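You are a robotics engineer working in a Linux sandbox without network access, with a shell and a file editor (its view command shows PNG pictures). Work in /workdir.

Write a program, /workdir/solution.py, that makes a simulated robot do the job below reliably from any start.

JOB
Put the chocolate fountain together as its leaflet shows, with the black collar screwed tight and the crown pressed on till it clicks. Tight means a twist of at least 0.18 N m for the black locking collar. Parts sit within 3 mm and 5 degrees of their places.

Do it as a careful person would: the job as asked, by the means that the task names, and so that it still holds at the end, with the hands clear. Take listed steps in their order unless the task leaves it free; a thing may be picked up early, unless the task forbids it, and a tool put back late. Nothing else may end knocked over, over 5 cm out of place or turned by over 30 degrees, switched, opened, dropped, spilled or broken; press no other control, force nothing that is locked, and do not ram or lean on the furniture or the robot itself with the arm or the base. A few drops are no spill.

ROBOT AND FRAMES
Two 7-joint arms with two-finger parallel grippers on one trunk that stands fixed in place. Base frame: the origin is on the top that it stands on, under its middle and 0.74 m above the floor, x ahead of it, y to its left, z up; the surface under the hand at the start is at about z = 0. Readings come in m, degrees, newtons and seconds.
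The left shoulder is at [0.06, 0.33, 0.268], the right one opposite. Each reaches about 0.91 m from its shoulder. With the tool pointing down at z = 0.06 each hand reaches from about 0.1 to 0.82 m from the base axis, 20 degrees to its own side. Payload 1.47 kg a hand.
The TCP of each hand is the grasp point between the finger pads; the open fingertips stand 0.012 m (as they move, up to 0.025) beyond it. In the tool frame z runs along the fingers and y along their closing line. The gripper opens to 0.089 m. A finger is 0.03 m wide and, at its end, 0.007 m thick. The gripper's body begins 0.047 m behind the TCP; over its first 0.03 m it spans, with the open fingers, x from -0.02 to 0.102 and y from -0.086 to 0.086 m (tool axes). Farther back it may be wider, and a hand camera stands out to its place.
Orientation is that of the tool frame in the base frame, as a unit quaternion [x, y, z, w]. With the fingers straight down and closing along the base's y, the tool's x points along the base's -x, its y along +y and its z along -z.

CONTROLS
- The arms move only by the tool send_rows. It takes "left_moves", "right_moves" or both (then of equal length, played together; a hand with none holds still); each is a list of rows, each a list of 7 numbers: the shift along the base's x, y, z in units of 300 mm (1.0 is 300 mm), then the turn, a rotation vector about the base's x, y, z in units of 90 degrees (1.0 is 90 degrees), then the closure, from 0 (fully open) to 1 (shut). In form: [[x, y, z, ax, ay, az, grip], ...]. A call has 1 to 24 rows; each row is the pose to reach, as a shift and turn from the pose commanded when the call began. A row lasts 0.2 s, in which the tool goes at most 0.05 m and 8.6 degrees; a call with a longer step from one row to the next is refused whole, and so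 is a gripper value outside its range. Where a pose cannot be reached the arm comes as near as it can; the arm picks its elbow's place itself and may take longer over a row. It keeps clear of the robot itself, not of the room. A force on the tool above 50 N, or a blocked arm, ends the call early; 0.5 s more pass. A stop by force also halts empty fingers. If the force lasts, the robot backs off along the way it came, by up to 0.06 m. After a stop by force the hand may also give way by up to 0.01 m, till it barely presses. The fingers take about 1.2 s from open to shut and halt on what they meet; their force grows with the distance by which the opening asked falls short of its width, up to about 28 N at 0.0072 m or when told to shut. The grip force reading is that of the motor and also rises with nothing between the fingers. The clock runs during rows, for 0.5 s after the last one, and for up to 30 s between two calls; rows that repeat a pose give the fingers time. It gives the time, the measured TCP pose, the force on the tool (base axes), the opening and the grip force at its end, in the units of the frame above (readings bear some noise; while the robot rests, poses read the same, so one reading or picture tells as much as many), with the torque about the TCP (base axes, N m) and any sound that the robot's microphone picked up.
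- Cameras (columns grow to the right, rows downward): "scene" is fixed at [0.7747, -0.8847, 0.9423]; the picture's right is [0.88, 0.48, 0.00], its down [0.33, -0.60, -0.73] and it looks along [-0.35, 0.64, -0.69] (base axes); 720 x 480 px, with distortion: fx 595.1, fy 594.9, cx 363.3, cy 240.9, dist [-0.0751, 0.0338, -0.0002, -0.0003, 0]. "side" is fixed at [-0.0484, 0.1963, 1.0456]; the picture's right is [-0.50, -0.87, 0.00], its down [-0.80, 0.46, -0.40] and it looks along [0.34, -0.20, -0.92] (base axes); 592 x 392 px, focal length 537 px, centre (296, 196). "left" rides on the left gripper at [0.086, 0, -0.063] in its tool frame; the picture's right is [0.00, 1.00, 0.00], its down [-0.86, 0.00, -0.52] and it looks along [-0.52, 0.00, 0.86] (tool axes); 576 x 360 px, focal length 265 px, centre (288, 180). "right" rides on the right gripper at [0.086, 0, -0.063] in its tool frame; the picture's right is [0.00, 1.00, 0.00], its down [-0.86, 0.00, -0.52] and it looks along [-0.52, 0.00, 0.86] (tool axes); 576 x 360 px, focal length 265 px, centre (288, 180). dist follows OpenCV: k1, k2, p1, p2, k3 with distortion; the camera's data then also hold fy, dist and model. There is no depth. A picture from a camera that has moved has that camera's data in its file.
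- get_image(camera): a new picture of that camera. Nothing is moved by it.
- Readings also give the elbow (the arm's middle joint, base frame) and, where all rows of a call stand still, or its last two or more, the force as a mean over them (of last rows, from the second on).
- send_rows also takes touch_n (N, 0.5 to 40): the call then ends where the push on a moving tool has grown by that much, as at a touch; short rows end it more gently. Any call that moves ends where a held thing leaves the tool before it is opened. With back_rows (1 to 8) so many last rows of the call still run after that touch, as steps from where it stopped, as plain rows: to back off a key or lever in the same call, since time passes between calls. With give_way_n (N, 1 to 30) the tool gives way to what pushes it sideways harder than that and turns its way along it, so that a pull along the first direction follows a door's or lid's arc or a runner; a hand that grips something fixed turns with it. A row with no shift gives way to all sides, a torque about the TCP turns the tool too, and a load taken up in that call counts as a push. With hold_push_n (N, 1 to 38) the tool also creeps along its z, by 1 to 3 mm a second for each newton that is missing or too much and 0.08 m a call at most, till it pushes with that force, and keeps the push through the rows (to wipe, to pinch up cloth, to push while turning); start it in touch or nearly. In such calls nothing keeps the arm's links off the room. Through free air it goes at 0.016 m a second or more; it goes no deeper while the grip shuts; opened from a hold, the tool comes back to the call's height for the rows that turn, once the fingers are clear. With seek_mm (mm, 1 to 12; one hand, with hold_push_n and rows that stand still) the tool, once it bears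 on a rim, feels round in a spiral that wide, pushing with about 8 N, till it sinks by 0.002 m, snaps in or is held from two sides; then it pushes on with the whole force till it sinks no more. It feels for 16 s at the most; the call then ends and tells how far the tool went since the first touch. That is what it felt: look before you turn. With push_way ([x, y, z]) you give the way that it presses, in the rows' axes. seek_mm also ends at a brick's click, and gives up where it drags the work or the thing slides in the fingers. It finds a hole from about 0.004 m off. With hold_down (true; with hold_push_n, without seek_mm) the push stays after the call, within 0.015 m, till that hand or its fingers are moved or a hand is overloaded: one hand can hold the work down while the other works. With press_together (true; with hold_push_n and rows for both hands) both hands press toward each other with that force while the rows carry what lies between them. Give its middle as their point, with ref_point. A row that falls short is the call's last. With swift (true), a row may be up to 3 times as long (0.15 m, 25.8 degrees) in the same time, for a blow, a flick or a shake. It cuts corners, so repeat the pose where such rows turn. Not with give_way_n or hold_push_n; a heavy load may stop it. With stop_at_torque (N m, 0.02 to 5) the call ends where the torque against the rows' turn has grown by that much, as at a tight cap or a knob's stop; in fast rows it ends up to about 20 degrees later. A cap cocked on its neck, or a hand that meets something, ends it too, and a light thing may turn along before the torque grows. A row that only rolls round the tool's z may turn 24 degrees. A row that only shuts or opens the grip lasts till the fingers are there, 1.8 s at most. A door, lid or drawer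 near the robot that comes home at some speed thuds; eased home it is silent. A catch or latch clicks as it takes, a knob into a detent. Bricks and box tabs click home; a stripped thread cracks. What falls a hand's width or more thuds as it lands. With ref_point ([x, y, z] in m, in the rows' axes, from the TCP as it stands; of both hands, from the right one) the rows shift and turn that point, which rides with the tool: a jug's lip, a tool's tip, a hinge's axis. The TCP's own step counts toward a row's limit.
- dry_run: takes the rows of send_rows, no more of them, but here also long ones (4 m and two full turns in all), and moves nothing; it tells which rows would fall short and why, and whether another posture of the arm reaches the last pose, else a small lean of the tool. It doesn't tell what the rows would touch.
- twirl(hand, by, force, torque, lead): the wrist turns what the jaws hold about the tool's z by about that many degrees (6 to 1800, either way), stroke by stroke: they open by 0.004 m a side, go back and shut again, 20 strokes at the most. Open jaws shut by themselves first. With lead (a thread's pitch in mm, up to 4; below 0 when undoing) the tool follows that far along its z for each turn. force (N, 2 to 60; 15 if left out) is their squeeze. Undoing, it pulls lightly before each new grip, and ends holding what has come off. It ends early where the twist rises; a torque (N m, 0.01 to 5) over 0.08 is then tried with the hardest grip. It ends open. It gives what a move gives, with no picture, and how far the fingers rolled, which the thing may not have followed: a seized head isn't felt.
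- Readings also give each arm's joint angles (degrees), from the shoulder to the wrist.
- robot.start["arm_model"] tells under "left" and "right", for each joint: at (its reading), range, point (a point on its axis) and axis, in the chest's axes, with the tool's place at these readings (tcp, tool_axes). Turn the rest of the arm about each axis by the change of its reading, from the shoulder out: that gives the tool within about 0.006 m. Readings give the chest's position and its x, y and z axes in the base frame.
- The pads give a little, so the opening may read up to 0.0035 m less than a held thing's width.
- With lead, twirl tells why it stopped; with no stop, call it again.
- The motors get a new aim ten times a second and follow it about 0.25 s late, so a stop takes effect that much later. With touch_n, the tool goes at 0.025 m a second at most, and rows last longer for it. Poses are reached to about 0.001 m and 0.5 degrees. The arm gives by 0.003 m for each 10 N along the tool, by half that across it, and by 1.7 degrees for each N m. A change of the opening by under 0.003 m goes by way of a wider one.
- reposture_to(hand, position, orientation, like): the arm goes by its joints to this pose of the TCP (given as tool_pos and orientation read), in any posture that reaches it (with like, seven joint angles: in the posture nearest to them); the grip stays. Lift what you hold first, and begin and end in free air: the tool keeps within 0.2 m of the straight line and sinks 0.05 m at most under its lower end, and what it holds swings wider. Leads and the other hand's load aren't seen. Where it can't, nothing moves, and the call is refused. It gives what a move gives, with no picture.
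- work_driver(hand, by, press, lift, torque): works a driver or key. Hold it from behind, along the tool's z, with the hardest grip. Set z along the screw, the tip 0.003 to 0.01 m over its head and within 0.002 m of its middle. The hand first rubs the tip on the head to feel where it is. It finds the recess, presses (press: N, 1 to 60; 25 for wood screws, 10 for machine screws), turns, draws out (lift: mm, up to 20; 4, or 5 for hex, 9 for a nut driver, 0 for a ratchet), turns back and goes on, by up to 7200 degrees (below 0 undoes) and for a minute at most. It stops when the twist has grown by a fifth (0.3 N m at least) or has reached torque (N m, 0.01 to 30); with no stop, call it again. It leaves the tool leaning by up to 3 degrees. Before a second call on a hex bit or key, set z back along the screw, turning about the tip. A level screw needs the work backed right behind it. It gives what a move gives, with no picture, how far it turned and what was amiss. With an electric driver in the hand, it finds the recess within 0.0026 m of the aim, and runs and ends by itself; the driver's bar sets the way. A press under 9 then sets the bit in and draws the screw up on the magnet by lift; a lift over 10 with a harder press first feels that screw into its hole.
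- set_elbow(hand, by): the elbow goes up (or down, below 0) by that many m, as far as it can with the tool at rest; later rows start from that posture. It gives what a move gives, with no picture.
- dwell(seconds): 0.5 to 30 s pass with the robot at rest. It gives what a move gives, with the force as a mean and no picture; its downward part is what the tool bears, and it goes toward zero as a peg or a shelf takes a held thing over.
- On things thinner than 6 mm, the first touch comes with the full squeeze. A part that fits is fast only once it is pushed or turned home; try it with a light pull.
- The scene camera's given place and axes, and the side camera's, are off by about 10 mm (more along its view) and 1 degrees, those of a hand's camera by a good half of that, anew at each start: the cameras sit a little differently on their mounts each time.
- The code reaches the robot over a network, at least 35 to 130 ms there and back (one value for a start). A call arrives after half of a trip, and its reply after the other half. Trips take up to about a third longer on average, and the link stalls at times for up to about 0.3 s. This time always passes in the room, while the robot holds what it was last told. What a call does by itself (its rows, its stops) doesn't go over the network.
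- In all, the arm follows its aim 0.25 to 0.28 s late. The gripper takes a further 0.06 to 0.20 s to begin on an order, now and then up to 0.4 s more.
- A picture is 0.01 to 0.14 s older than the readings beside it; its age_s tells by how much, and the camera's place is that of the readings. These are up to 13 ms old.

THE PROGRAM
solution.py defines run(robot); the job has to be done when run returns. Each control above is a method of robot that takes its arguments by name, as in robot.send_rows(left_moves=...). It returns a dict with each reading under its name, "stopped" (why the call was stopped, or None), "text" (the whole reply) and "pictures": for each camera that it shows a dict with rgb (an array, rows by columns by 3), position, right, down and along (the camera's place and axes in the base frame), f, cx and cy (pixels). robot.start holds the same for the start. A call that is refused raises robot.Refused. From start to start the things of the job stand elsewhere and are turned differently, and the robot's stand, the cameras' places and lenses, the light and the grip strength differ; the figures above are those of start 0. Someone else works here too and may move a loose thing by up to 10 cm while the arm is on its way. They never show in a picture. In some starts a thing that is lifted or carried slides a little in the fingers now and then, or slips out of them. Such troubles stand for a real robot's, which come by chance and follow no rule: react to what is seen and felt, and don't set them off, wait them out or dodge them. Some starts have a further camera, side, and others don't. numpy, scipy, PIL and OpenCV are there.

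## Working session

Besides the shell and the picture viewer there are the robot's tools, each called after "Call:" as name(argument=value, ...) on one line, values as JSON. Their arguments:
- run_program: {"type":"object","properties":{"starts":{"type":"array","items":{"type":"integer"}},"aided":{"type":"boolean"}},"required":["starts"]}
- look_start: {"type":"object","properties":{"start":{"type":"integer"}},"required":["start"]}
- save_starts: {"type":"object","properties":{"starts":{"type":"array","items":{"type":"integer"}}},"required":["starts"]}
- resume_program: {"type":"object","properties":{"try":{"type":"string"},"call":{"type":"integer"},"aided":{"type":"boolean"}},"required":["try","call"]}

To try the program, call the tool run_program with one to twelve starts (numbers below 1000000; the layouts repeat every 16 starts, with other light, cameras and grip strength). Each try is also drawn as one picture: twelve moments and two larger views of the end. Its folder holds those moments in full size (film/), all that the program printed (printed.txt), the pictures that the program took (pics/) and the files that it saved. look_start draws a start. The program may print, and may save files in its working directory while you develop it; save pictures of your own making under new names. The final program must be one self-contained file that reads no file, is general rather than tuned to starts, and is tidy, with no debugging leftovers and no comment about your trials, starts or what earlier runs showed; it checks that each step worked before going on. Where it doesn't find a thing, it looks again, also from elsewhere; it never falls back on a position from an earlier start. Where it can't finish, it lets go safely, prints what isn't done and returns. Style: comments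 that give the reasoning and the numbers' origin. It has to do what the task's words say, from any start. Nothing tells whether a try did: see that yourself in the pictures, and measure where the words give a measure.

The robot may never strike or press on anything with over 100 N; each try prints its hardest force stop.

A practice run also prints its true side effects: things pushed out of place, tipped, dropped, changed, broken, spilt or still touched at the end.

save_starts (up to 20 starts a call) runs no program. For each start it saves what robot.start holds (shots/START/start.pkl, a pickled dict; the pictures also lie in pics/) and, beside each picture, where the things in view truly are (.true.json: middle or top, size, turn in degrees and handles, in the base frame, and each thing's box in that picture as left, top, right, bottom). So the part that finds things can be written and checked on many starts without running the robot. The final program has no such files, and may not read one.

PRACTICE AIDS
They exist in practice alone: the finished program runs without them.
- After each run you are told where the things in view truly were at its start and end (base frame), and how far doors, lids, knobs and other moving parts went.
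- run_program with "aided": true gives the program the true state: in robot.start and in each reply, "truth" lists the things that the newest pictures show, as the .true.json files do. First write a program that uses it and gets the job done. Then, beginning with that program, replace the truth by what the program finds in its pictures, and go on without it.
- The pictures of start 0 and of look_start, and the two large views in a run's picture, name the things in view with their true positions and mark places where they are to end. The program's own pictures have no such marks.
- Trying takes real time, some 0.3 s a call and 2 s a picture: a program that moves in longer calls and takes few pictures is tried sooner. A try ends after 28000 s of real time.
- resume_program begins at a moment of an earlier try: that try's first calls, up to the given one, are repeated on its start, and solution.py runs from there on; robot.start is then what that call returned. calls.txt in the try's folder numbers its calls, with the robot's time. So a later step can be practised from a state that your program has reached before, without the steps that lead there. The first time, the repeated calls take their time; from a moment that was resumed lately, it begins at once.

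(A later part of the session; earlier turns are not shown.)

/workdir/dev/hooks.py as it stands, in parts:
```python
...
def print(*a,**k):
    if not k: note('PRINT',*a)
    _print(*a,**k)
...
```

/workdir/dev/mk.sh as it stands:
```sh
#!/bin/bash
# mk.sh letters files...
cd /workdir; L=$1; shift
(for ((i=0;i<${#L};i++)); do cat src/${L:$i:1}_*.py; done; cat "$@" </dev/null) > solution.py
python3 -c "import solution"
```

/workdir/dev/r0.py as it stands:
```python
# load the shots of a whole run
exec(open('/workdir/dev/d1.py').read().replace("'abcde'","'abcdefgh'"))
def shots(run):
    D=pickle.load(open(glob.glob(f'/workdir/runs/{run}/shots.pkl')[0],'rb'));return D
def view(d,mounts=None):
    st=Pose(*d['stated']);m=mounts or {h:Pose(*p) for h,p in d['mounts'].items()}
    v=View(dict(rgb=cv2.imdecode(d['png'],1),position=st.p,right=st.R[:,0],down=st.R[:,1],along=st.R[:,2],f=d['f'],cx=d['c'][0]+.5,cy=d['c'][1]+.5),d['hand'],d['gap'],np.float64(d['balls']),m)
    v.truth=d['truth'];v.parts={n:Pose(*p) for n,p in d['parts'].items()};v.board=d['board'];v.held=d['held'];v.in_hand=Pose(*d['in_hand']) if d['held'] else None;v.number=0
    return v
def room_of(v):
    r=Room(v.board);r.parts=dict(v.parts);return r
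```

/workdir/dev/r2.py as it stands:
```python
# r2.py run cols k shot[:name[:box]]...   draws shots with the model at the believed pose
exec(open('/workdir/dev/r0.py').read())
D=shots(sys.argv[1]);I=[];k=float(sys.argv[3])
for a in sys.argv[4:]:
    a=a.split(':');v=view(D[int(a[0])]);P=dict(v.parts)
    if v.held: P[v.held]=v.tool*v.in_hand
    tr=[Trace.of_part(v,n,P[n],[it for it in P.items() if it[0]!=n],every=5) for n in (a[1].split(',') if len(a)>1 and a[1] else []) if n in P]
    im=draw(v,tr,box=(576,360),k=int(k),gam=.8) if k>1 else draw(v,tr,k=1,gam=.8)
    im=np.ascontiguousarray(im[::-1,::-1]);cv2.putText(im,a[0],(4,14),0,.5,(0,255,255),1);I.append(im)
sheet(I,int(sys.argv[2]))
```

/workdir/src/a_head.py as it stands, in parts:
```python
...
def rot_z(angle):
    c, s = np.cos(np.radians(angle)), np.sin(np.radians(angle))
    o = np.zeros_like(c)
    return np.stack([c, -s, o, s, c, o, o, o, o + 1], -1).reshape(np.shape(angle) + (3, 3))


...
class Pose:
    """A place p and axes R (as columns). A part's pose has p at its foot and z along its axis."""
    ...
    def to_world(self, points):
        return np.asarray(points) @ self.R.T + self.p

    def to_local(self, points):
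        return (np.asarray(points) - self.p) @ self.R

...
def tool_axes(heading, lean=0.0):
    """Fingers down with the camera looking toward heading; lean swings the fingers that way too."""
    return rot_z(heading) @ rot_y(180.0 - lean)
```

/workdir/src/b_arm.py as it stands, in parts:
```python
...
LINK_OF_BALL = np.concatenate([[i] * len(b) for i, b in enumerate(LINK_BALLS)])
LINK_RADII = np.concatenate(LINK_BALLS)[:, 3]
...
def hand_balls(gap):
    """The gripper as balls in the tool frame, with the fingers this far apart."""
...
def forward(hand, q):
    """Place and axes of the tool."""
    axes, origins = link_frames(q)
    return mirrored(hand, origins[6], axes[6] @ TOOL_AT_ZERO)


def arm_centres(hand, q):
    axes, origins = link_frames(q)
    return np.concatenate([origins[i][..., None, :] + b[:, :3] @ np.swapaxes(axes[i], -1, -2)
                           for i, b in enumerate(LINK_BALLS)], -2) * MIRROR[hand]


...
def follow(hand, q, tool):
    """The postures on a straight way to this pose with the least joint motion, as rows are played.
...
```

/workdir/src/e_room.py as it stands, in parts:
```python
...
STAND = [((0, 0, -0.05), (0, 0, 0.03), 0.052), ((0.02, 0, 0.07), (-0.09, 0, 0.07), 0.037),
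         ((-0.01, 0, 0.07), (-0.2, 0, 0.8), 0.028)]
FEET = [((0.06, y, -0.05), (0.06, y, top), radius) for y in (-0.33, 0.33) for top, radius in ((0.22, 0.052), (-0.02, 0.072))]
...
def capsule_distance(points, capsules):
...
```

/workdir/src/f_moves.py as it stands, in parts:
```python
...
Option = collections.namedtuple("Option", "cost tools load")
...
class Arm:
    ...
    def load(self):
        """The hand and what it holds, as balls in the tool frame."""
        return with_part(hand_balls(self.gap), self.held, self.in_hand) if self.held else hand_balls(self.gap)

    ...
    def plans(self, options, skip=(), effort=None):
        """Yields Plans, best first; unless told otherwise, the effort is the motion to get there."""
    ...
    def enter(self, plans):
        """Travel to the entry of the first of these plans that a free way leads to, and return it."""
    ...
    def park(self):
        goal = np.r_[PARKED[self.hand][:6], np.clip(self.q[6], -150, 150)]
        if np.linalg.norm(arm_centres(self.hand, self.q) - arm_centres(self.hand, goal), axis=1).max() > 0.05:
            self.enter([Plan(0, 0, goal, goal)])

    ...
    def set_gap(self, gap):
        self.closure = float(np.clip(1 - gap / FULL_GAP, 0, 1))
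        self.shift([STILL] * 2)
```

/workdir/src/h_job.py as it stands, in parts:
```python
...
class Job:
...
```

Call:
run_program(starts=[1,2,3,6,7,8], aided=true)

```text
start 1: the program ran to its end; ended at 325 s after 173 calls; force stops 0; side effects: none; picture: runs/020_start1/film.png
truly, at the start (base frame, m): red sealing ring middle [0.22, 0.177, 0.019], turned -90.0 degrees; steel chocolate basin middle [0.38, 0.252, 0.026], turned -90.0 degrees; cream auger middle [0.225, -0.058, 0.073], turned -90.0 degrees; stepped steel tower middle [0.026, -0.071, 0.021], turned -94.0 degrees; large steel tier middle [0.4, -0.123, 0.025], turned -90.0 degrees; medium steel tier middle [0.395, -0.276, 0.024], turned -90.0 degrees; small steel tier middle [0.15, -0.178, 0.021], turned 94.0 degrees; black locking collar middle [0.041, 0.209, 0.008], turned 65.0 degrees; brown crown cup middle [0.187, 0.067, 0.021], turned 78.0 degrees; chocolate fountain base middle [0.33, 0.052, 0.069], turned -90.0 degrees; chocolate fountain leaflet middle [0.594, 0.052, 0.133], turned -90.0 degrees; teal fountain board middle [0.325, 0.052, 0.011], turned -90.0 degrees
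truly, at the end (base frame, m): red sealing ring middle [0.335, 0.051, 0.087], turned -117.0 degrees; steel chocolate basin middle [0.335, 0.051, 0.107], turned -92.0 degrees; cream auger middle [0.225, -0.058, 0.073], turned -90.0 degrees; stepped steel tower middle [0.026, -0.071, 0.021], turned -94.0 degrees; large steel tier middle [0.4, -0.123, 0.025], turned -90.0 degrees; medium steel tier middle [0.395, -0.276, 0.024], turned -90.0 degrees; small steel tier middle [0.15, -0.178, 0.021], turned 94.0 degrees; black locking collar middle [0.041, 0.209, 0.008], turned 65.0 degrees; brown crown cup middle [0.187, 0.067, 0.021], turned 78.0 degrees; teal fountain board middle [0.325, 0.052, 0.011], turned -90.0 degrees; chocolate fountain base middle [0.33, 0.052, 0.069], turned -90.0 degrees
While fitting the collar: the fingers met something at the collar.
While fitting the collar: the fingers met something at the collar.
While fitting the collar: the fingers met something at the collar.
While fitting the collar: the fingers met something at the collar.
While fitting the collar: the fingers met something at the collar.
While fitting the collar: the fingers met something at the collar.
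CRASH

start 2: the program ran to its end; ended at 267 s after 144 calls; force stops 0; side effects: none; picture: runs/020_start2/film.png
truly, at the start (base frame, m): red sealing ring middle [0.22, 0.127, 0.019], turned -90.0 degrees; steel chocolate basin middle [0.38, 0.202, 0.026], turned -90.0 degrees; cream auger middle [0.225, -0.108, 0.073], turned -90.0 degrees; stepped steel tower middle [0.123, 0.012, 0.075], turned 82.0 degrees; large steel tier middle [0.4, -0.173, 0.025], turned -90.0 degrees; medium steel tier middle [0.154, -0.197, 0.023], turned 173.0 degrees; small steel tier middle [0.182, -0.356, 0.023], turned 70.0 degrees; black locking collar middle [0.163, 0.369, 0.017], turned -173.0 degrees; brown crown cup middle [0.045, 0.174, 0.012], turned 41.0 degrees; chocolate fountain base middle [0.33, 0.002, 0.069], turned -90.0 degrees; chocolate fountain leaflet middle [0.594, 0.002, 0.133], turned -90.0 degrees; teal fountain board middle [0.325, 0.002, 0.011], turned -90.0 degrees
truly, at the end (base frame, m): red sealing ring middle [0.335, 0.003, 0.087], turned -120.0 degrees; steel chocolate basin middle [0.336, 0.003, 0.107], turned -104.0 degrees; cream auger middle [0.225, -0.108, 0.073], turned -90.0 degrees; stepped steel tower middle [0.123, 0.012, 0.075], turned 82.0 degrees; large steel tier middle [0.4, -0.173, 0.025], turned -90.0 degrees; medium steel tier middle [0.154, -0.197, 0.023], turned 173.0 degrees; small steel tier middle [0.182, -0.356, 0.023], turned 70.0 degrees; black locking collar middle [0.163, 0.369, 0.017], turned -173.0 degrees; brown crown cup middle [0.045, 0.174, 0.012], turned 41.0 degrees; chocolate fountain base middle [0.33, 0.002, 0.069], turned -90.0 degrees; teal fountain board middle [0.325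, 0.002, 0.011], turned -90.0 degrees
While fitting the collar: the fingers met something at the collar.
While fitting the collar: the right arm fell short: None.
While fitting the collar: the right arm fell short: None.
While fitting the collar: the right arm fell short: None.
While fitting the collar: the fingers met something at the collar.
While fitting the collar: the collar lies otherwise than it seemed.
CRASH

start 3: the program ran to its end; ended at 868 s after 403 calls; force stops 0; side effects: none; picture: runs/020_start3/film.png
truly, at the start (base frame, m): red sealing ring middle [0.27, 0.127, 0.019], turned -90.0 degrees; steel chocolate basin middle [0.43, 0.202, 0.026], turned -90.0 degrees; cream auger middle [0.275, -0.108, 0.073], turned -90.0 degrees; stepped steel tower middle [0.212, -0.014, 0.084], turned 3.0 degrees; large steel tier middle [0.45, -0.173, 0.025], turned -90.0 degrees; medium steel tier middle [0.445, -0.326, 0.024], turned -90.0 degrees; small steel tier middle [0.195, -0.189, 0.021], turned -90.0 degrees; black locking collar middle [0.125, 0.075, 0.008], turned -129.0 degrees; brown crown cup middle [0.203, 0.355, 0.019], turned 119.0 degrees; chocolate fountain base middle [0.38, 0.002, 0.069], turned -90.0 degrees; teal fountain board middle [0.375, 0.002, 0.011], turned -90.0 degrees; chocolate fountain leaflet middle [0.644, 0.002, 0.133], turned -90.0 degrees
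truly, at the end (base frame, m): red sealing ring middle [0.387, 0.002, 0.087], turned -120.0 degrees; steel chocolate basin middle [0.385, 0.002, 0.106], turned -136.0 degrees; cream auger middle [0.386, 0.002, 0.173], turned -57.0 degrees; stepped steel tower middle [0.386, 0.002, 0.168], turned -123.0 degrees; large steel tier middle [0.387, 0.002, 0.138], turned -67.0 degrees; medium steel tier middle [0.387, 0.002, 0.177], turned -75.0 degrees; small steel tier middle [0.387, 0.003, 0.212], turned -77.0 degrees; black locking collar middle [0.386, 0.002, 0.1], turned 160.0 degrees; brown crown cup middle [0.202, 0.355, 0.019], turned 119.0 degrees; chocolate fountain base middle [0.381, 0.002, 0.069], turned -90.0 degrees; teal fountain board middle [0.375, 0.002, 0.011], turned -90.0 degrees
While fitting the tower: the tower does not go down.
While fitting the large tier: the part slipped out of the fingers.
While fitting the crown: the fingers met something at the crown.
While fitting the crown: the fingers met something at the crown.
While fitting the crown: the fingers met something at the crown.
While fitting the crown: the fingers met something at the crown.
CRASH

start 6: the program ran to its end; ended at 618 s after 283 calls; force stops 0; side effects: none; picture: runs/020_start6/film.png
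truly, at the start (base frame, m): red sealing ring middle [0.27, 0.177, 0.019], turned -90.0 degrees; steel chocolate basin middle [0.43, 0.252, 0.026], turned -90.0 degrees; cream auger middle [0.275, -0.058, 0.073], turned -90.0 degrees; stepped steel tower middle [0.106, -0.118, 0.022], turned -105.0 degrees; large steel tier middle [0.45, -0.123, 0.025], turned -90.0 degrees; medium steel tier middle [0.445, -0.276, 0.024], turned -90.0 degrees; small steel tier middle [0.197, -0.18, 0.021], turned -164.0 degrees; black locking collar middle [0.169, 0.104, 0.008], turned -47.0 degrees; brown crown cup middle [0.229, 0.401, 0.021], turned -145.0 degrees; chocolate fountain base middle [0.38, 0.052, 0.069], turned -90.0 degrees; teal fountain board middle [0.375, 0.052, 0.011], turned -90.0 degrees; chocolate fountain leaflet middle [0.644, 0.052, 0.133], turned -90.0 degrees
truly, at the end (base frame, m): red sealing ring middle [0.384, 0.053, 0.087], turned -107.0 degrees; steel chocolate basin middle [0.385, 0.052, 0.106], turned -124.0 degrees; cream auger middle [0.385, 0.051, 0.173], turned -75.0 degrees; stepped steel tower middle [0.385, 0.052, 0.168], turned -176.0 degrees; large steel tier middle [0.385, 0.052, 0.138], turned -90.0 degrees; medium steel tier middle [0.385, 0.052, 0.177], turned -90.0 degrees; small steel tier middle [0.385, 0.052, 0.212], turned -147.0 degrees; black locking collar middle [0.384, 0.052, 0.1], turned -31.0 degrees; brown crown cup middle [0.385, 0.052, 0.243], turned -70.0 degrees
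While fitting the medium tier: the part slipped out of the fingers.
The fountain is put together: the collar is tight and the crown has clicked.

start 7: the program ran to its end; ended at 653 s after 309 calls; force stops 0; side effects: none; picture: runs/020_start7/film.png
truly, at the start (base frame, m): red sealing ring middle [0.27, 0.127, 0.019], turned -90.0 degrees; steel chocolate basin middle [0.43, 0.202, 0.026], turned -90.0 degrees; cream auger middle [0.275, -0.108, 0.073], turned -90.0 degrees; stepped steel tower middle [0.064, -0.172, 0.021], turned 97.0 degrees; large steel tier middle [0.45, -0.173, 0.025], turned -90.0 degrees; medium steel tier middle [0.445, -0.326, 0.024], turned -90.0 degrees; small steel tier middle [0.2, -0.281, 0.021], turned -26.0 degrees; black locking collar middle [0.179, 0.179, 0.008], turned -8.0 degrees; brown crown cup middle [0.224, 0.333, 0.021], turned -114.0 degrees; chocolate fountain base middle [0.38, 0.002, 0.069], turned -90.0 degrees; teal fountain board middle [0.375, 0.002, 0.011], turned -90.0 degrees; chocolate fountain leaflet middle [0.645, 0.016, 0.133], turned -90.0 degrees
truly, at the end (base frame, m): red sealing ring middle [0.384, 0.003, 0.087], turned -105.0 degrees; steel chocolate basin middle [0.385, 0.003, 0.106], turned -105.0 degrees; cream auger middle [0.385, 0.003, 0.173], turned -75.0 degrees; stepped steel tower middle [0.386, 0.002, 0.168], turned 77.0 degrees; large steel tier middle [0.386, 0.002, 0.138], turned -60.0 degrees; medium steel tier middle [0.386, 0.002, 0.177], turned -61.0 degrees; small steel tier middle [0.386, 0.002, 0.212], turned -27.0 degrees; black locking collar middle [0.385, 0.002, 0.1], turned -64.0 degrees; brown crown cup middle [0.386, 0.002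, 0.243], turned -85.0 degrees
The fountain is put together: the collar is tight and the crown has clicked.

start 8: the program ran to its end; ended at 663 s after 306 calls; force stops 0; side effects: none; picture: runs/020_start8/film.png
truly, at the start (base frame, m): red sealing ring middle [0.27, 0.177, 0.019], turned -90.0 degrees; steel chocolate basin middle [0.43, 0.252, 0.026], turned -90.0 degrees; cream auger middle [0.275, -0.058, 0.073], turned -90.0 degrees; stepped steel tower middle [0.071, -0.163, 0.022], turned -94.0 degrees; large steel tier middle [0.45, -0.123, 0.025], turned -90.0 degrees; medium steel tier middle [0.445, -0.276, 0.024], turned -90.0 degrees; small steel tier middle [0.218, -0.307, 0.023], turned 55.0 degrees; black locking collar middle [0.2, 0.393, 0.013], turned -168.0 degrees; brown crown cup middle [0.2, 0.293, 0.018], turned -90.0 degrees; chocolate fountain base middle [0.38, 0.052, 0.069], turned -90.0 degrees; teal fountain board middle [0.375, 0.052, 0.011], turned -90.0 degrees; chocolate fountain leaflet middle [0.644, 0.052, 0.133], turned -90.0 degrees
truly, at the end (base frame, m): red sealing ring middle [0.386, 0.051, 0.087], turned -120.0 degrees; steel chocolate basin middle [0.386, 0.052, 0.106], turned -106.0 degrees; cream auger middle [0.385, 0.052, 0.173], turned -119.0 degrees; stepped steel tower middle [0.386, 0.051, 0.168], turned 92.0 degrees; large steel tier middle [0.387, 0.052, 0.138], turned -75.0 degrees; medium steel tier middle [0.386, 0.051, 0.177], turned -87.0 degrees; small steel tier middle [0.386, 0.051, 0.212], turned 32.0 degrees; black locking collar middle [0.385, 0.052, 0.1], turned -149.0 degrees; brown crown cup middle [0.386, 0.051, 0.243], turned -164.0 degrees
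While fitting the medium tier: the part slipped out of the fingers.
While fitting the crown: the right arm fell short: None.
The fountain is put together: the collar is tight and the crown has clicked.
```

```bash
cd /workdir; python3 dev/sum.py 020 7; sed -n '/mount collar/,$p' runs/020_start1/log.txt | head -12 | cut -c1-220;  sed -n '/mount collar/,$p' runs/020_start2/log.txt | head -22 | cut -c1-220
```

```text
== start1 FAIL 325s calls 173 pics 26 cpu 58: ring Rh(7)......(5)......(1) .58 | basi Lh(5)..(-3) .59 | coll RRRRRRR
      189 track #17 False at [334.6 49.4 68.5] tilt 0.0 ERR [-0.4 -2.6 -0.5] dt 0
      192 track #18 False at [334.6 49.4 68.5] tilt 0.0 ERR [-0.4 -2.6 -0.5] dt 0
      216 TROUBLE in pick the fingers met something at the collar
      216 PRINT While fitting the collar: the fingers met something at the collar.
      221 REFUSED reposture_to
      233 TROUBLE in pick the fingers met something at the collar
      233 PRINT While fitting the collar: the fingers met something at the collar.
== start2 FAIL 267s calls 144 pics 24 cpu 57: ring Rh(21)..(-0) .63 | basi Lh(11)..(6)...(-2) .68 | coll RRRRRRR
      10 REFUSED reposture_to
      190 TROUBLE in pick the fingers met something at the collar
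      190 PRINT While fitting the collar: the fingers met something at the collar.
      204 TROUBLE in pick the right arm fell short: None
      204 PRINT While fitting the collar: the right arm fell short: None.
      217 TROUBLE in pick the right arm fell short: None
      217 PRINT While fitting the collar: the right arm fell short: None.
== start3 FAIL 868s calls 403 pics 55 cpu 113: ring Rh(12)..(-0) .60 | basi Lh(-3) .78 | coll Rh(8)...(-0) .60 .56 | auge Lh(-1) .53 | towe Rh(27)......(20)......(20)......h(40)....(17)......(16)......hh(153)......(152)..(8)......(-58)Rh(-2) .65 | larg RRh(1) .68 | medi Rh(1) .61 | smal Lh(2) .57 | crow RRRRR
      170 track #17 False at [385.1 1.7 68.5] tilt 0.0 ERR [ 0.1 -0.3 -0.5] dt 0
      397 track #28 False at [395.1 -5.1 68.5] tilt 0.0 ERR [10.1 -7.1 -0.5] dt 0
      450 track #29 False at [395.1 -5.1 68.5] tilt 0.0 ERR [10.1 -7.1 -0.5] dt 0
      502 track #31 False at [386.1 1.9 68.5] tilt 0.0 ERR [ 0.1 -0.1 -0.5] dt 0
      548 PRINT While fitting the tower: the tower does not go down.
      549 TROUBLE in carry the right arm finds no free way
      549 TROUBLE in carry the right arm finds no free way
== start6 OK 618s calls 283 pics 45 cpu 88: ring Rh(1) .64 | basi Lh(9)..(-1) .70 | coll Rh(6)...(-3) .59 .58 | auge Lh(15)..(-2) .50 | towe Lh(-2) .48 | larg Rh(2) .64 | medi RRh(34)...(1) .53 | smal Lh(29)..(1) .54 | crow Rh(-3) .63
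      167 REFUSED reposture_to
      399 track #27 False at [384.7 51.9 68.5] tilt 0.0 ERR [ 0.7 0.1 -0.5] dt 0
      478 . 208 send_rows right {} 0.0 stopped in row 3 (right hand): the held thing left the tool; the comma
      478 PRINT While fitting the medium tier: the part slipped out of the fingers.
      481 find medium tier
      610 . 278 send_rows right {'touch_n': 3} 53.7 {'heard': 'snap'} stopped in row 23 (right hand): the force on the tool changed by as mu
== start7 OK 653s calls 309 pics 53 cpu 81: ring Rh(-1) .67 | basi Lh(-2) .69 | coll Rh(7)....(-2) .45 .55 | auge Lh(1) .46 | towe Lh(-1) .57 | larg Rh(2) .67 | medi Rh(1) .55 | smal Lh(34)...(2) .61 | crow Rh(8)....(-3) .51
      101 find auger
      246 . 133 send_rows left {'touch_n': 3} 6.4 stopped in row 24 (left hand): the force on the tool changed by as muc
      475 track #39 False at [385.2 2.2 68.5] tilt 0.0 ERR [ 0.2 0.2 -0.5] dt 0
      646 . 304 send_rows right {'touch_n': 3} 53.7 {'heard': 'snap'} stopped in row 11 (right hand): the force on the tool changed by as mu
== start8 OK 663s calls 306 pics 49 cpu 92: ring Rh(-1) .66 | basi Lh(8)......(-4) .64 | coll Rh(1) .47 .48 | auge Lh(-1) .49 | towe Lh(-2) .55 | larg Rh(3) .71 | medi RRh(2) .62 | smal Lh(-2) .69 | crow R(-226)Rh(10)...(-3) .57
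      396 track #27 False at [386.4 52. 68.5] tilt 0.0 ERR [ 1.4 -0.1 -0.5] dt 0
      476 . 205 reposture_to right {} 0.1 {'stopped (right hand)': 'the held thing left the tool; the commanded pose is now the measured one'} stopped (right ha
      476 TROUBLE in carry the part slipped out of the fingers
      476 PRINT While fitting the medium tier: the part slipped out of the fingers.
      479 find medium tier
      590 PRINT While fitting the crown: the right arm fell short: None.
      603 find crown
 195  391  mount collar
 199  398    chose right cost 163 lean 45 width 35.2 open 51.2 q [  43.   39.   39.  117.   38.   35. -124.] goal [334.2  51.8  99. ] cpu 2
 213  416    confirm collar #20 True m 0.52 views 4 at [ 41.1 208.    7.5] tilt 0.0 ERR [ 0.1 -1.  -0.5] dt 0
 216  422    . 115 send_rows right {'touch_n': 5} p [ 53.5 204.3  35.8] F [0.2 0.7 0.7] T [0. 1. 1.] gap 51.0 {'right hand out of reach, approached as far as the arm can': "row 6 (row 6: the arm would meet the robot's bo
 216  422    TROUBLE in pick the fingers met something at the collar
 216  422    PRINT While fitting the collar: the fingers met something at the collar.
 216  422    recover
 221  429    chose right cost 158 lean 45 width 35.2 open 51.2 q [  41.   41.   40.  115.   34.   37. -120.] goal [334.2  51.8  99. ] cpu 2
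 221  431    REFUSED reposture_to
 230  442    confirm collar #21 True m 0.55 views 4 at [ 40.9 207.9   7.5] tilt 0.0 ERR [-0.1 -1.1 -0.5] dt 0
 233  446    . 125 send_rows right {'touch_n': 5} p [ 55.3 204.6  38.6] F [ 1.  -0.2  0. ] T [2. 0. 0.] gap 51.0 {'right hand out of reach, approached as far as the arm can': "row 6 (row 6: the arm would meet the robot's
 233  446    TROUBLE in pick the fingers met something at the collar
 175  375  mount collar
 179  381    chose right cost 169 lean 45 width 35.2 open 51.2 q [  52.   61.   30.   73.   24.   47. -100.] goal [336.3   3.1  99. ] cpu 2
 187  392    confirm collar #18 True m 0.48 views 4 at [163.5 368.9  16.5] tilt 0.0 ERR [ 0.5 -0.1 -0.5] dt 0
 190  396    . 102 send_rows right {'touch_n': 5} p [181.5 357.5  53.9] F [-0.9 -0.1 -0.5] T [ 2. -4.  1.] gap 51.1 {'right hand out of reach, approached as far as the arm can': "row 3 (row 3: the arm would meet the robo
 190  396    TROUBLE in pick the fingers met something at the collar
 190  396    PRINT While fitting the collar: the fingers met something at the collar.
 190  396    recover
 195  405    chose right cost 161 lean 30 width 35.2 open 51.2 q [ 61.  53.  21.  81.  17.  35. -76.] goal [336.3   3.1  99. ] cpu 2
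 202  416    confirm collar #19 True m 0.63 views 4 at [163.3 369.3  16.5] tilt 0.0 ERR [ 0.3  0.3 -0.5] dt 0
 204  418    . 110 send_rows right {} p [183.2 349.1  86.8] F [ 0.7 -0.5 -0.4] T [ 0.  1. -1.] gap 51.1 {'right hand out of reach, approached as far as the arm can': "row 2 (row 2: the arm would meet the robot's body; sh
 204  418    TROUBLE in pick the right arm fell short: None
 204  418    PRINT While fitting the collar: the right arm fell short: None.
 204  418    recover
 208  426    chose right cost 161 lean 30 width 35.2 open 51.2 q [ 61.  53.  21.  81.  17.  36. -76.] goal [336.3   3.1  99. ] cpu 2
 215  437    confirm collar #20 True m 0.62 views 4 at [163.3 369.5  16.5] tilt 0.0 ERR [ 0.3  0.5 -0.5] dt 0
 217  438    . 117 send_rows right {} p [184.  349.3  88.2] F [-0.4  1.7  0. ] T [ 2. -1. -2.] gap 51.1 {'right hand out of reach, approached as far as the arm can': "row 2 (row 2: the arm would meet the robot's body; sh
 217  438    TROUBLE in pick the right arm fell short: None
 217  438    PRINT While fitting the collar: the right arm fell short: None.
 217  438    recover
 220  446    chose right cost 162 lean 30 width 35.2 open 51.2 q [ 61.  53.  21.  81.  17.  36. -76.] goal [336.3   3.1  99. ] cpu 2
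 227  456    confirm collar #21 True m 0.63 views 4 at [163.6 369.6  19.1] tilt 4.4 ERR [0.6 0.6 2.1] dt 4
 228  457    . 124 send_rows right {} p [183.5 348.9  87.7] F [-0.2  0.5  0.1] T [-2. -1.  1.] gap 51.1 {'right hand out of reach, approached as far as the arm can': "row 2 (row 2: the arm would meet the robot's body; sh
```

```bash
cd /workdir; grep -h "out of reach" runs/020_start[123]/log.txt | sed 's/.*gap//' | cut -c1-330 | sort | uniq | head -8; sed -n '/mount tower/,/mount medium/p' runs/020_start3/log.txt | grep -v probe | cut -c1-200 | head -70
```

```text
 51.0 {'right hand out of reach, approached as far as the arm can': "row 5 (row 5: the arm would meet the robot's body; short by 0.004 m and 0.0 degrees)"}  
 51.0 {'right hand out of reach, approached as far as the arm can': "row 6 (row 6: the arm would meet the robot's body; short by 0.004 m and 0.0 degrees)"}  
 51.0 {'right hand out of reach, approached as far as the arm can': "row 6 (row 6: the arm would meet the robot's body; short by 0.005 m and 0.0 degrees)"}  
 51.0 {'right hand out of reach, approached as far as the arm can': "row 6 (row 6: the arm would meet the robot's body; short by 0.006 m and 0.0 degrees)"}  
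 51.0 {'right hand out of reach, approached as far as the arm can': "row 6 (row 6: the arm would meet the robot's body; short by 0.008 m and 0.0 degrees)"}  
 51.0 {'right hand out of reach, approached as far as the arm can': "row 8 (row 8: the arm would meet the robot's body; short by 0.004 m and 0.0 degrees)"}  
 51.1 {'right hand out of reach, approached as far as the arm can': "row 2 (row 2: the arm would meet the robot's body; short by 0.016 m and 0.0 degrees)"}  
 51.1 {'right hand out of reach, approached as far as the arm can': "row 2 (row 2: the arm would meet the robot's body; short by 0.016 m and 2.0 degrees)"}  
 363  764  mount tower
 368  774    chose right cost 133 lean 60 width 36.4 open 52.4 q [105.  42. -37.  96.   0. 105. 152.] goal [385.1   2.9  93. ] cpu 4
 383  793    confirm tower #27 True m 0.60 views 4 at [212.7 -14.   84. ] tilt 0.0 ERR [ 0.7  0.  -0. ] dt 0
 389  803    gripped gap 36.8 F [0.  0.7 1.1] grip 23.9
 397  821    carried gap 36.3 q [ 74.  34. -11.  62. -40. 127. 125.] F [-0.3 -0.5 -1. ]
 397  824    track #28 False at [395.1  -5.1  68.5] tilt 0.0 ERR [10.1 -7.1 -0.5] dt 0
 397  824    held tower #28 a 0.70 slide [ 3.3 -0.   1.2] [-0.   5.2 -0. ] at [386.3  -0.6 332.9] tilt 5.2 ERR [ 1.3 -3.6  2.9] dt 4
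 408  850    sank tower True off [-5.   0.7 26.8]
 422  877    sank tower True off [-4.3 -0.7 19.9]
 435  901    sank tower True off [-4.2 -2.2 19.7]
 450  932    track #29 False at [395.1  -5.1  68.5] tilt 0.0 ERR [10.1 -7.1 -0.5] dt 0
 450  932    held tower #29 a 0.68 slide [-0.3  0.1  8.9] [-0.   8.9 -0.1] at [392.9 -10.  320.4] tilt 3.6 ERR [ 1.9 -8.  -0.6] dt 1
 459  949    sank tower True off [-2.1 -0.9 39.8]
 470  972    sank tower True off [-4.5 -0.2 17.2]
 484 1002    sank tower True off [-4.9  2.2 15.8]
 498 1035    track #30 True at [386.1   1.9  68.5] tilt 0.0 ERR [ 0.1 -0.1 -0.5] dt 0
 498 1035    held tower #30 a 0.67 slide [10.7  0.5  5.1] [-0.  18.6 -0. ] at [393.8  -1.7 339. ] tilt 10.1 ERR [ 1.8 -8.7 10. ] dt 8
 502 1039    carried gap 36.3 q [ 56.  23.   8.  69. -32. 118. 132.] F [-0.4  0.  -1.8]
 502 1042    track #31 False at [386.1   1.9  68.5] tilt 0.0 ERR [ 0.1 -0.1 -0.5] dt 0
 502 1042    held tower #31 a 0.56 slide [9.1 0.4 6. ] [-0.3 18.4 -0.6] at [386.    2.3 328.9] tilt 0.6 ERR [ 2.  -9.7  6.9] dt -7
 506 1047    sank tower True off [  0.3   1.4 153.2]
 519 1073    sank tower True off [ -3.6  -0.1 152.5]
 533 1096    sank tower True off [-2.5 -0.9  8.4]
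 548 1126    PRINT While fitting the tower: the tower does not go down.
 548 1126    recover
 549 1128      set_down right
 549 1129        TROUBLE in carry the right arm finds no free way
 549 1129        TROUBLE in carry the right arm finds no free way
 549 1129        TROUBLE in carry the right arm finds no free way
 549 1129        TROUBLE in carry the right arm finds no free way
 549 1129        TROUBLE in carry the right arm finds no free way
 549 1129        TROUBLE in carry the right arm finds no free way
 549 1129        TROUBLE in carry the right arm finds no free way
 549 1129        TROUBLE in carry the right arm finds no free way
 549 1129        TROUBLE in carry the right arm finds no free way
 549 1129        TROUBLE in carry the right arm finds no free way
 549 1129        TROUBLE in carry the right arm finds no free way
 549 1129        TROUBLE in carry the right arm finds no free way
 558 1142        carried gap 36.3 q [ 87.  33. -24. 110. -37.  32. -81.] F [-0.3  0.  -0.2]
 562 1150        sank tower True off [ 95.6 178.7 -58.3]
 565 1153    find tower
 582 1175      inspect tower
 591 1183        confirm tower #34 True m 0.55 views 3 at [411.6 181.4  29.3] tilt 93.6 ERR [ 0.6  0.4 -0.7] dt -0
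 596 1189    chose right cost 144 lean 75 width 36.4 open 52.4 q [ 48.  36.  16. 103. -42.  40. -88.] goal [386.1   1.9  93. ] cpu 3
 603 1197    confirm tower #35 True m 0.57 views 4 at [411.7 180.9  29.6] tilt 93.5 ERR [ 0.7 -0.1 -0.4] dt -0
 609 1203    gripped gap 36.0 F [0.9 0.  0.7] grip 24.1
 619 1216    carried gap 36.0 q [   7.   14.    9.  101.   61.  108. -123.] F [ 0.4  1.2 -1.3]
 619 1219    track #36 False at [386.1   1.9  68.5] tilt 0.0 ERR [ 0.1 -0.1 -0.5] dt 0
 619 1219    held tower #36 a 0.59 slide [-1.3  0.1  1.9] [-0.   0.8 -0. ] at [384.6   4.1 328.9] tilt 1.0 ERR [-0.4  1.1 -2.1] dt -1
 635 1246    sank tower True off [ 0.3 -0.  -2.2]
 638 1251    track #37 True at [385.7   1.9  68.5] tilt 0.0 ERR [-0.3 -0.1 -0.5] dt 0
 638 1251    shows tower #37 True m 0.65 at [385.7   1.9 168. ] tilt 0.0 ERR [-0.3 -0.1 -0. ] dt 0
 638 1251  mount large tier
 642 1256    chose right cost 98 lean 55 width 50.6 open 66.6 q [ -12.   31.   12.  117.   42.   72. -148.] goal [385.7   1.9 122.5] cpu 2
 648 1263    confirm large tier #38 True m 0.70 views 4 at [ 450.6 -173.1   24.5] tilt 0.0 ERR [ 0.6 -0.1 -0.5] dt 0
 654 1268    gripped gap 50.3 F [ 0.9 -0.4  0.3] grip 23.2
 660 1275    . 288 send_rows right {} p [ 455.2 -168.3  244.8] F [0.2 0.  1.3] T [-12.  -6.   2.] gap 0.0  stopped in row 9 (right hand): the held thing left the tool; the comma 
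 660 1275    TROUBLE in carry the part slipped out of the fingers
 660 1275    PRINT While fitting the large tier: the part slipped out of the fingers.
 660 1275    recover
 663 1278    find large tier
 667 1287      inspect large tier
 673 1294        confirm large tier #41 True m 0.71 views 3 at [ 448.8 -162.8   24.5] tilt 0.0 ERR [ 0.8  0.2 -0.5] dt 0
 676 1298    chose right cost 98 lean 55 width 50.6 open 66.6 q [ -10.   30.   11.  118.   43.   72. -148.] goal [385.7   1.9 122.5] cpu 2
 682 1305    confirm large tier #42 True m 0.70 views 4 at [ 448.7 -163.    24.5] tilt 0.0 ERR [ 0.7  0.  -0.5] dt 0
 689 1311    gripped gap 51.0 F [1.1 0.1 0.2] grip 23.9
 697 1322    carried gap 51.0 q [  -6.   10.   29.  106.   45.   91. -121.] F [-0.2 -0.6 -0.7]
 697 1324    track #43 True at [386.1   1.9  68.5] tilt 0.0 ERR [ 0.1 -0.1 -0.5] dt 0
 697 1324    held large tier #43 a 0.67 slide [0.5 0.1 0.2] [-0.2  0.9 -0.3] at [385.9   2.  276.8] tilt 1.2 ERR [-0.1  0.   0.8] dt 1
 709 1339    sank large tier True off [0.9 0.2 1.3]
```

```bash
cd /workdir; sed -n '/mount medium/,/mount small/p' runs/020_start6/log.txt | cut -c1-200 | head -16; sed -n '/mount medium/,$p' runs/020_start8/log.txt | cut -c1-250 | grep -v -E "track|TRUE"; sed -n '/mount crown/,$p' runs/020_start3/log.txt | cut -c1-250 | head -5
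```

```text
 461  937  mount medium tier
 465  942    chose right cost 107 lean 35 width 45.4 open 61.4 q [ -13.   21.    9.  122.   21.   66. -152.] goal [385.5  51.9 162. ] cpu 2
 471  948    confirm medium tier #32 True m 0.61 views 4 at [ 445.4 -275.7   24. ] tilt 0.0 ERR [0.4 0.3 0. ] dt 0
 476  953    gripped gap 46.3 F [ 0.1  0.3 -0.1] grip 27.6
 478  956    . 208 send_rows right {} p [ 447.5 -278.1   90.3] F [ 0.2  0.5 -0.3] T [-1.  0.  2.] gap 0.0  stopped in row 3 (right hand): the held thing left the tool; the comma 
 478  956    PRINT While fitting the medium tier: the part slipped out of the fingers.
 478  956    recover
 481  958    find medium tier
 485  967      inspect medium tier
 489  971        confirm medium tier #35 True m 0.67 views 3 at [ 443.8 -277.6   24. ] tilt 0.0 ERR [0.8 0.4 0. ] dt 0
 492  976    chose right cost 107 lean 35 width 45.4 open 61.4 q [ -14.   21.   10.  122.   21.   66. -152.] goal [385.5  51.9 162. ] cpu 3
 498  983    confirm medium tier #36 True m 0.60 views 4 at [ 443.8 -277.6   24. ] tilt 0.0 ERR [0.8 0.4 0. ] dt 0
 504  990    gripped gap 45.9 F [-0.3  0.6  0.1] grip 27.3
 512 1001    carried gap 45.9 q [   2.    8.   34.  101.   31.   80. -106.] F [ 0.1  0.1 -1.5]
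 512 1004    track #37 True at [385.9  52.3  68.5] tilt 0.0 ERR [ 1.9  0.5 -0.5] dt 0
 512 1004    held medium tier #37 a 0.72 slide [ 0.6 -0.1 -0.3] [-0.3 -0.6 -0.2] at [384.6  53.1 275.9] tilt 0.7 ERR [-0.4  0.1  0.9] dt 1
 458  868  mount medium tier
 462  873    chose right cost 108 lean 35 width 45.4 open 61.4 q [ -27.   27.   28.  117.    6.   70. -152.] goal [385.6  52.  162. ] cpu 2
 467  879    confirm medium tier #32 True m 0.67 views 4 at [ 444.6 -276.1   24. ] tilt 0.0 ERR [-0.4 -0.1  0. ] dt 0
 472  884    gripped gap 45.5 F [0.3 0.8 1. ] grip 26.7
 476  888    . 205 reposture_to right {} p [ 448.9 -278.4   90. ] F [-0.4  0.3 -0.2] T [-4.  1.  5.] gap 0.1 {'stopped (right hand)': 'the held thing left the tool; the commanded pose is now the measured one'} stopped (right hand): the held thing lef
 476  888    TROUBLE in carry the part slipped out of the fingers
 476  888    PRINT While fitting the medium tier: the part slipped out of the fingers.
 476  888    recover
 479  890    find medium tier
 483  899      inspect medium tier
 487  904        confirm medium tier #35 True m 0.69 views 3 at [ 447.2 -277.3   24. ] tilt 0.0 ERR [-0.8 -0.3  0. ] dt 0
 492  909    chose right cost 108 lean 35 width 45.4 open 61.4 q [ -27.   27.   27.  116.    5.   70. -152.] goal [385.6  52.  162. ] cpu 2
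 497  915    confirm medium tier #36 True m 0.65 views 4 at [ 447.3 -277.4   24. ] tilt 0.0 ERR [-0.7 -0.4  0. ] dt 0
 504  923    gripped gap 45.2 F [-0.4 -0.4  1.4] grip 27.5
 513  937    carried gap 45.2 q [ -11.   22.   56.   91.   16.   86. -108.] F [ 0.1  0.  -1.5]
 513  938    held medium tier #37 a 0.70 slide [ 1.4  0.  -0.6] [0.3 0.9 0.2] at [386.5  52.1 274.8] tilt 1.0 ERR [-0.5  0.1  0.8] dt 1
 523  956    sank medium tier True off [-1.  -0.4  1.7]
 526  962    shows medium tier #38 True m 0.62 at [384.4  52.  177. ] tilt 0.0 ERR [0.4 1.  0. ] dt 0
 526  962  mount small tier
 530  967    chose left cost 159 lean 20 width 40.4 open 56.4 q [ 53.  47.  23.  84.   4.  47. -84.] goal [384.4  52.  198. ] cpu 2
 543  979    confirm small tier #39 True m 0.61 views 4 at [ 218.  -307.6   23. ] tilt 0.0 ERR [ 0.  -0.6  0. ] dt 0
 548  984    gripped gap 40.7 F [0.2 0.5 1.1] grip 28.1
 560  998    carried gap 40.3 q [  26.    4.    8.   99.   11.   95. -146.] F [-0.7 -0.1  0.1]
 560 1001    held small tier #40 a 0.67 slide [-2.2 -0.1  5.9] [-0.2  1.5 -0.1] at [384.8  51.7 268. ] tilt 1.7 ERR [ 0.8 -0.3 -2. ] dt 1
 569 1019    sank small tier True off [-0.3  0.7 -1.6]
 572 1024    shows small tier #41 True m 0.69 at [386.  52. 212.] tilt 0.0 ERR [ 1. -0.  0.] dt 0
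 572 1024  mount crown
 574 1027    chose right cost 128 lean 40 width 53.8 open 69.8 q [  75.   60.   -5.   57.   20.   78. -128.] goal [386.  52. 233.] cpu 1
 582 1035    confirm crown #42 True m 0.65 views 4 at [199.7 293.2  17.2] tilt 19.8 ERR [-0.3  0.2 -0.8] dt 1
 589 1040    gripped gap 52.0 F [-0.5  0.6 -0.1] grip 27.7
 590 1041    . 265 send_rows right {} p [197.4 294.2  39.8] F [-0.2 -0.6  0.2] T [ 2. -2.  2.] gap 52.0 {'right hand out of reach, approached as far as the arm can': "row 1 (row 1: the arm would meet the robot's body; short by 0.005 m and 0.0 degrees
 590 1041    PRINT While fitting the crown: the right arm fell short: None.
 590 1041    recover
 591 1042      set_down right
 596 1048        carried gap 52.0 q [  46.   28.  -35.  118.   58.   71. -144.] F [0.  0.3 0.4]
 600 1053        sank crown True off [  80.6 -143.8 -226.3]
 603 1056    find crown
 609 1067      inspect crown
 614 1073        confirm crown #45 True m 0.56 views 3 at [466.4 -91.3  21. ] tilt 0.0 ERR [-0.6 -0.3 -0. ] dt 0
 621 1080    chose right cost 76 lean 0 width 53.8 open 69.8 q [ 13.  20.  17. 128. -11.  34.  68.] goal [386.  52. 233.] cpu 2
 631 1089    confirm crown #46 True m 0.58 views 4 at [466.3 -91.3  21. ] tilt 0.0 ERR [-0.7 -0.3 -0. ] dt 0
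 637 1095    gripped gap 52.2 F [0.3 0.2 0.1] grip 27.5
 644 1104    carried gap 52.2 q [  6.   6.  45. 102.  -4.  73.  82.] F [0.  0.2 0.5]
 644 1106    held crown #47 a 0.74 slide [-1.5  0.   0.9] [ 0. -3. -0.] at [384.9  51.4 270.8] tilt 2.9 ERR [-1.1  0.4 -1.2] dt 2
 648 1112    sank crown True off [0.5 0.  9.8]
 650 1114      probe off [ 0.5  0.  12. ] F [-0.3  0.2 -0.2] T [-1. -3. -2.]
 652 1118      probe off [ 0.5  0.  10.1] F [-0.2 -0.2  2.6] T [ 0.9  4.9 -0. ]
 654 1122      probe off [-0.6 -0.7  8.8] F [-0.5  0.6  1.2] T [ 5.   3.2 -3.1]
 658 1130    . 302 send_rows right {'touch_n': 3} p [385.3  52.  258.7] F [-1.   0.5  0. ] T [ 2. 13.  5.] gap 52.2 {'heard': 'snap'} stopped in row 13 (right hand): the force on the tool changed by as mu 
 658 1130    sank crown True off [-0.8  0.7 -3. ]
 658 1130    press right
 660 1136    shows crown #48 True m 0.57 at [385.2  51.6 245. ] tilt 0.0 ERR [-0.8  0.6  2. ] dt 0
 660 1136  PRINT The fountain is put together: the collar is tight and the crown has clicked.
 660 1136  withdraw
 660 1136    recover
 663 1138  END calls 306 pics 49 cpu 92
 788 1454  mount crown
 790 1457    chose right cost 173 lean 40 width 53.8 open 69.8 q [  81.   48.   -8.   85.   45.   36. -112.] goal [386.9   3.1 233. ] cpu 1
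 798 1469    confirm crown #51 True m 0.71 views 4 at [202.7 355.3  18.4] tilt 21.8 ERR [ 0.7  0.3 -0.6] dt 1
 801 1473    . 364 send_rows right {'touch_n': 5} p [206.1 342.2  66.3] F [-0.2 -0.3 -0.8] T [ 3. -2.  2.] gap 69.9 {'right hand out of reach, approached as far as the arm can': "row 2 (row 2: the arm would meet the robot's body; short by 0.006 m and
 801 1473    TROUBLE in pick the fingers met something at the crown
```

```bash
cd /workdir; cat > dev/t5.py <<'E'
exec(open('/workdir/dev/r0.py').read())
np.set_printoptions(precision=0,suppress=True,linewidth=200)
for q,p in (([43,39,39,117,38,35,-124],(53.5,204.3,35.8)),([41,41,40,115,34,37,-120],(55.3,204.6,38.6)),([52,61,30,73,24,47,-100],(181.5,357.5,53.9)),([61,53,21,81,17,35,-76],(183.2,349.1,86.8)),([81,48,-8,85,45,36,-112],(206.1,342.2,66.3)),([75,60,-5,57,20,78,-128],(197.4,294.2,39.8))):
    p0,R=forward('right',np.array(q,float));T=Pose(np.array(p)/1000,R);q=follow('right',np.array(q,float),T)[-1]
    H=hand_balls(.05);hc=T.to_world(H[:,:3]);L=arm_centres('right',q)
    d=capsule_distance(hc,FEET)-H[:,3];k=d.argmin()
    print('hand-foot %.0f at'%(d[k]*1e3),H[k]*1e3,'z %.0f'%(hc[k,2]*1e3),'hand-stand %.0f'%((capsule_distance(hc,STAND)-H[:,3]).min()*1e3),'links-foot',np.array([(capsule_distance(L,FEET[2:])-LINK_RADII)[LINK_OF_BALL==i].min() for i in range(2,6)])*1e3,'links-stand',np.array([(capsule_distance(L,STAND)-LINK_RADII)[LINK_OF_BALL==i].min() for i in range(1,6)])*1e3,'foot in tool',T.to_local([[.06,.33,z] for z in (.05,.15,.25)]).ravel()*1e3)
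E
python3 dev/t5.py; python3 dev/r2.py 020_start3 2 1 28:tower 29:tower 30:tower 36:tower
```

```text
hand-foot 22 at [  0.  66. -53.  12.] z 77 hand-stand 90 links-foot [468. 292. 179.  86.] links-stand [189. 256. 207. 152. 149.] foot in tool [  24.  124.   12.   93.  129.  -60.  163.  133. -132.]
hand-foot 23 at [  0.  66. -53.  12.] z 77 hand-stand 93 links-foot [469. 295. 180.  85.] links-stand [189. 263. 214. 160. 154.] foot in tool [  27.  122.   13.   97.  123.  -59.  168.  124. -130.]
hand-foot 34 at [ 12. -28.  19.   4.] z 49 hand-stand 276 links-foot [381. 254. 173. 117.] links-stand [167. 227. 272. 282. 298.] foot in tool [ 64. -84.  66. 133. -84.  -6. 202. -84. -79.]
hand-foot 33 at [ 94.   0. -83.  21.] z 206 hand-stand 272 links-foot [405. 254. 145.  82.] links-stand [169. 206. 233. 240. 271.] foot in tool [  46. -101.   69.   95. -101.  -18.  145. -101. -105.]
hand-foot 14 at [ 94.   0. -83.  21.] z 176 hand-stand 267 links-foot [378. 222. 128.  89.] links-stand [168. 137. 171. 200. 254.] foot in tool [ 114.  -83.   45.  152.  -59.  -45.  190.  -34. -134.]
hand-foot 16 at [ 94.   0. -83.  21.] z 150 hand-stand 262 links-foot [321. 192. 135.  88.] links-stand [145. 137. 200. 247. 322.] foot in tool [ 122.   67.   30.  157.   61.  -64.  191.   54. -158.]
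```

View /workdir/dev/v.png

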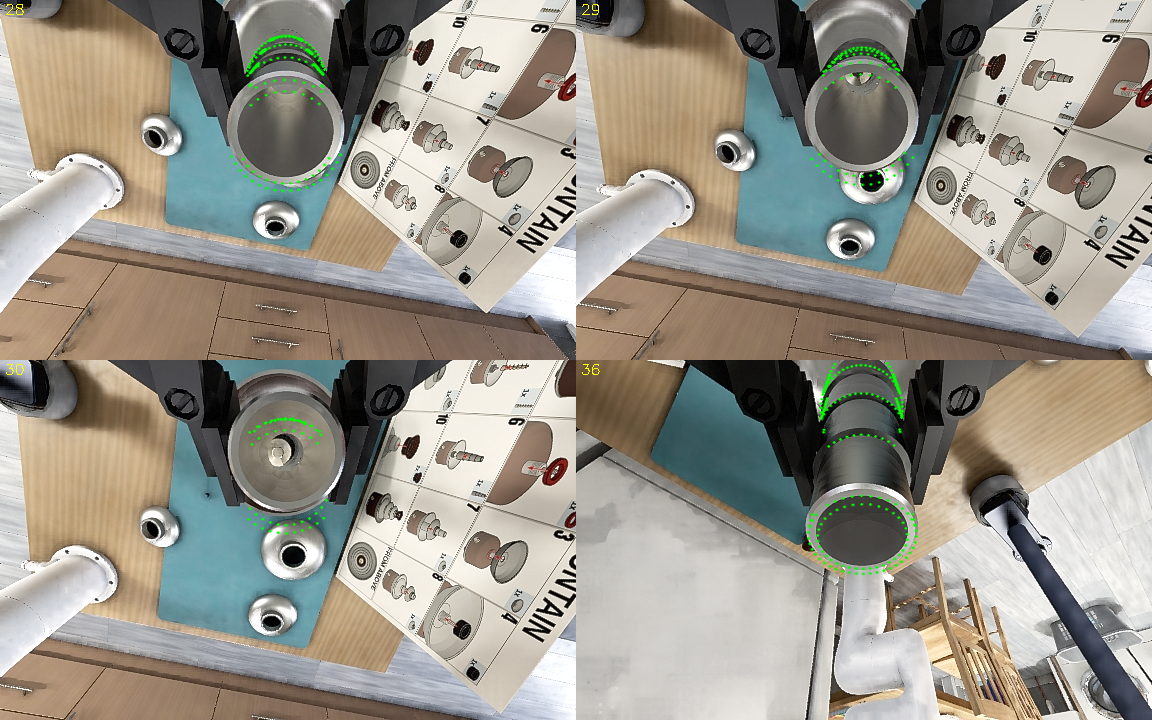

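```bash
cd /workdir; cat > dev/e5.py <<'E'

import pickle,re
def run(robot):
    job=Job(robot);job.room.unknown=.17;job.room.board=np.array([.375,0]);out=[];f=open('log.txt','w');rng=np.random.default_rng(0)
    for hand,places in (('right',[((.25,.15,.25),(.06,.33)),((.27,-.15,.25),(.06,-.33)),((.27,-.05,.25),(0,0))]),):
        arm=job.arms[hand];arm.other.park()
        for place,aim in places:
            arm.enter(arm.plans([Option(0,[Pose(place,tool_axes(h))],arm.load()) for h in (120.,150.,180.,210.)]))
            for gap in (.05,.089):
                arm.set_gap(gap);T0=arm.read_tool;n=0
                for k in range(3000):
                    R=tool_axes(rng.uniform(0,360),rng.choice([-30.,0.,30.,45.]));z=rng.choice([.035,.06,.1]);b=rng.uniform(0,360)
                    way=rot_z(b)[:,0];A=Pose(np.r_[aim,z]+way*.2,R);B=Pose(np.r_[aim,z]+way*.06,R);U=Pose([*A.p[:2],.2],R)
                    if A.p[0]<.02 or np.linalg.norm(A.p-T0.p)>.35: continue
                    w=follow(hand,arm.q,U);w=None if w is None else follow(hand,w[-1],A)
                    H=hand_balls(gap)
                    if w is None or (capsule_distance(A.to_world(H[:,:3]),FEET+STAND)-H[:,3]).min()<.035 or follow(hand,w[-1],Pose(A.p-way*.08,R)) is None: continue
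                    tw=Rotation.from_matrix(R@T0.R.T).as_rotvec()/(np.pi/2)
                    r=robot.dry_run(**{hand+'_moves':[[*(t.p-T0.p)/.3,*tw,arm.closure] for t in (U,A,B)]})
                    out.append(dict(gap=gap,A=(A.p,A.R),B=B.p,text=r['text'],q=w[-1],aim=aim));n+=1
                    if n<3: print(r['text'],file=f,flush=True)
                    if n>=(60 if gap<.06 else 20): break
    pickle.dump(out,open('dry.pkl','wb'))
E
dev/mk.sh abcdefgh dev/e5.py
```

```text
(no output)
```

Call:
run_program(starts=[0], aided=true)

```text
start 0: the program ran to its end; ended at 89 s after 226 calls; force stops 0; side effects: none; picture: runs/021_start0/film.png
truly, at the start (base frame, m): red sealing ring middle [0.27, 0.127, 0.019], turned -90.0 degrees; steel chocolate basin middle [0.43, 0.202, 0.026], turned -90.0 degrees; cream auger middle [0.275, -0.108, 0.073], turned -90.0 degrees; stepped steel tower middle [0.075, -0.118, 0.021], turned 91.0 degrees; large steel tier middle [0.45, -0.173, 0.025], turned -90.0 degrees; medium steel tier middle [0.445, -0.326, 0.024], turned -90.0 degrees; small steel tier middle [0.3, -0.313, 0.023], turned -90.0 degrees; black locking collar middle [0.195, 0.092, 0.012], turned 161.0 degrees; brown crown cup middle [0.231, 0.368, 0.021], turned -109.0 degrees; chocolate fountain base middle [0.38, 0.002, 0.069], turned -90.0 degrees; chocolate fountain leaflet middle [0.644, 0.002, 0.133], turned -90.0 degrees; teal fountain board middle [0.375, 0.002, 0.011], turned -90.0 degrees
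truly, at the end (base frame, m): red sealing ring middle [0.27, 0.127, 0.019], turned -90.0 degrees; steel chocolate basin middle [0.43, 0.202, 0.026], turned -90.0 degrees; cream auger middle [0.275, -0.108, 0.073], turned -90.0 degrees; stepped steel tower middle [0.075, -0.118, 0.021], turned 91.0 degrees; large steel tier middle [0.45, -0.173, 0.025], turned -90.0 degrees; medium steel tier middle [0.445, -0.326, 0.024], turned -90.0 degrees; small steel tier middle [0.3, -0.313, 0.023], turned -90.0 degrees; black locking collar middle [0.195, 0.092, 0.012], turned 161.0 degrees; brown crown cup middle [0.231, 0.368, 0.021], turned -109.0 degrees; chocolate fountain base middle [0.38, 0.002, 0.069], turned -90.0 degrees; teal fountain board middle [0.375, 0.002, 0.011], turned -90.0 degrees; chocolate fountain leaflet middle [0.644, 0.002, 0.133], turned -90.0 degrees; white baking board middle [0.205, 0.002, -0.184], turned -90.0 degrees
```

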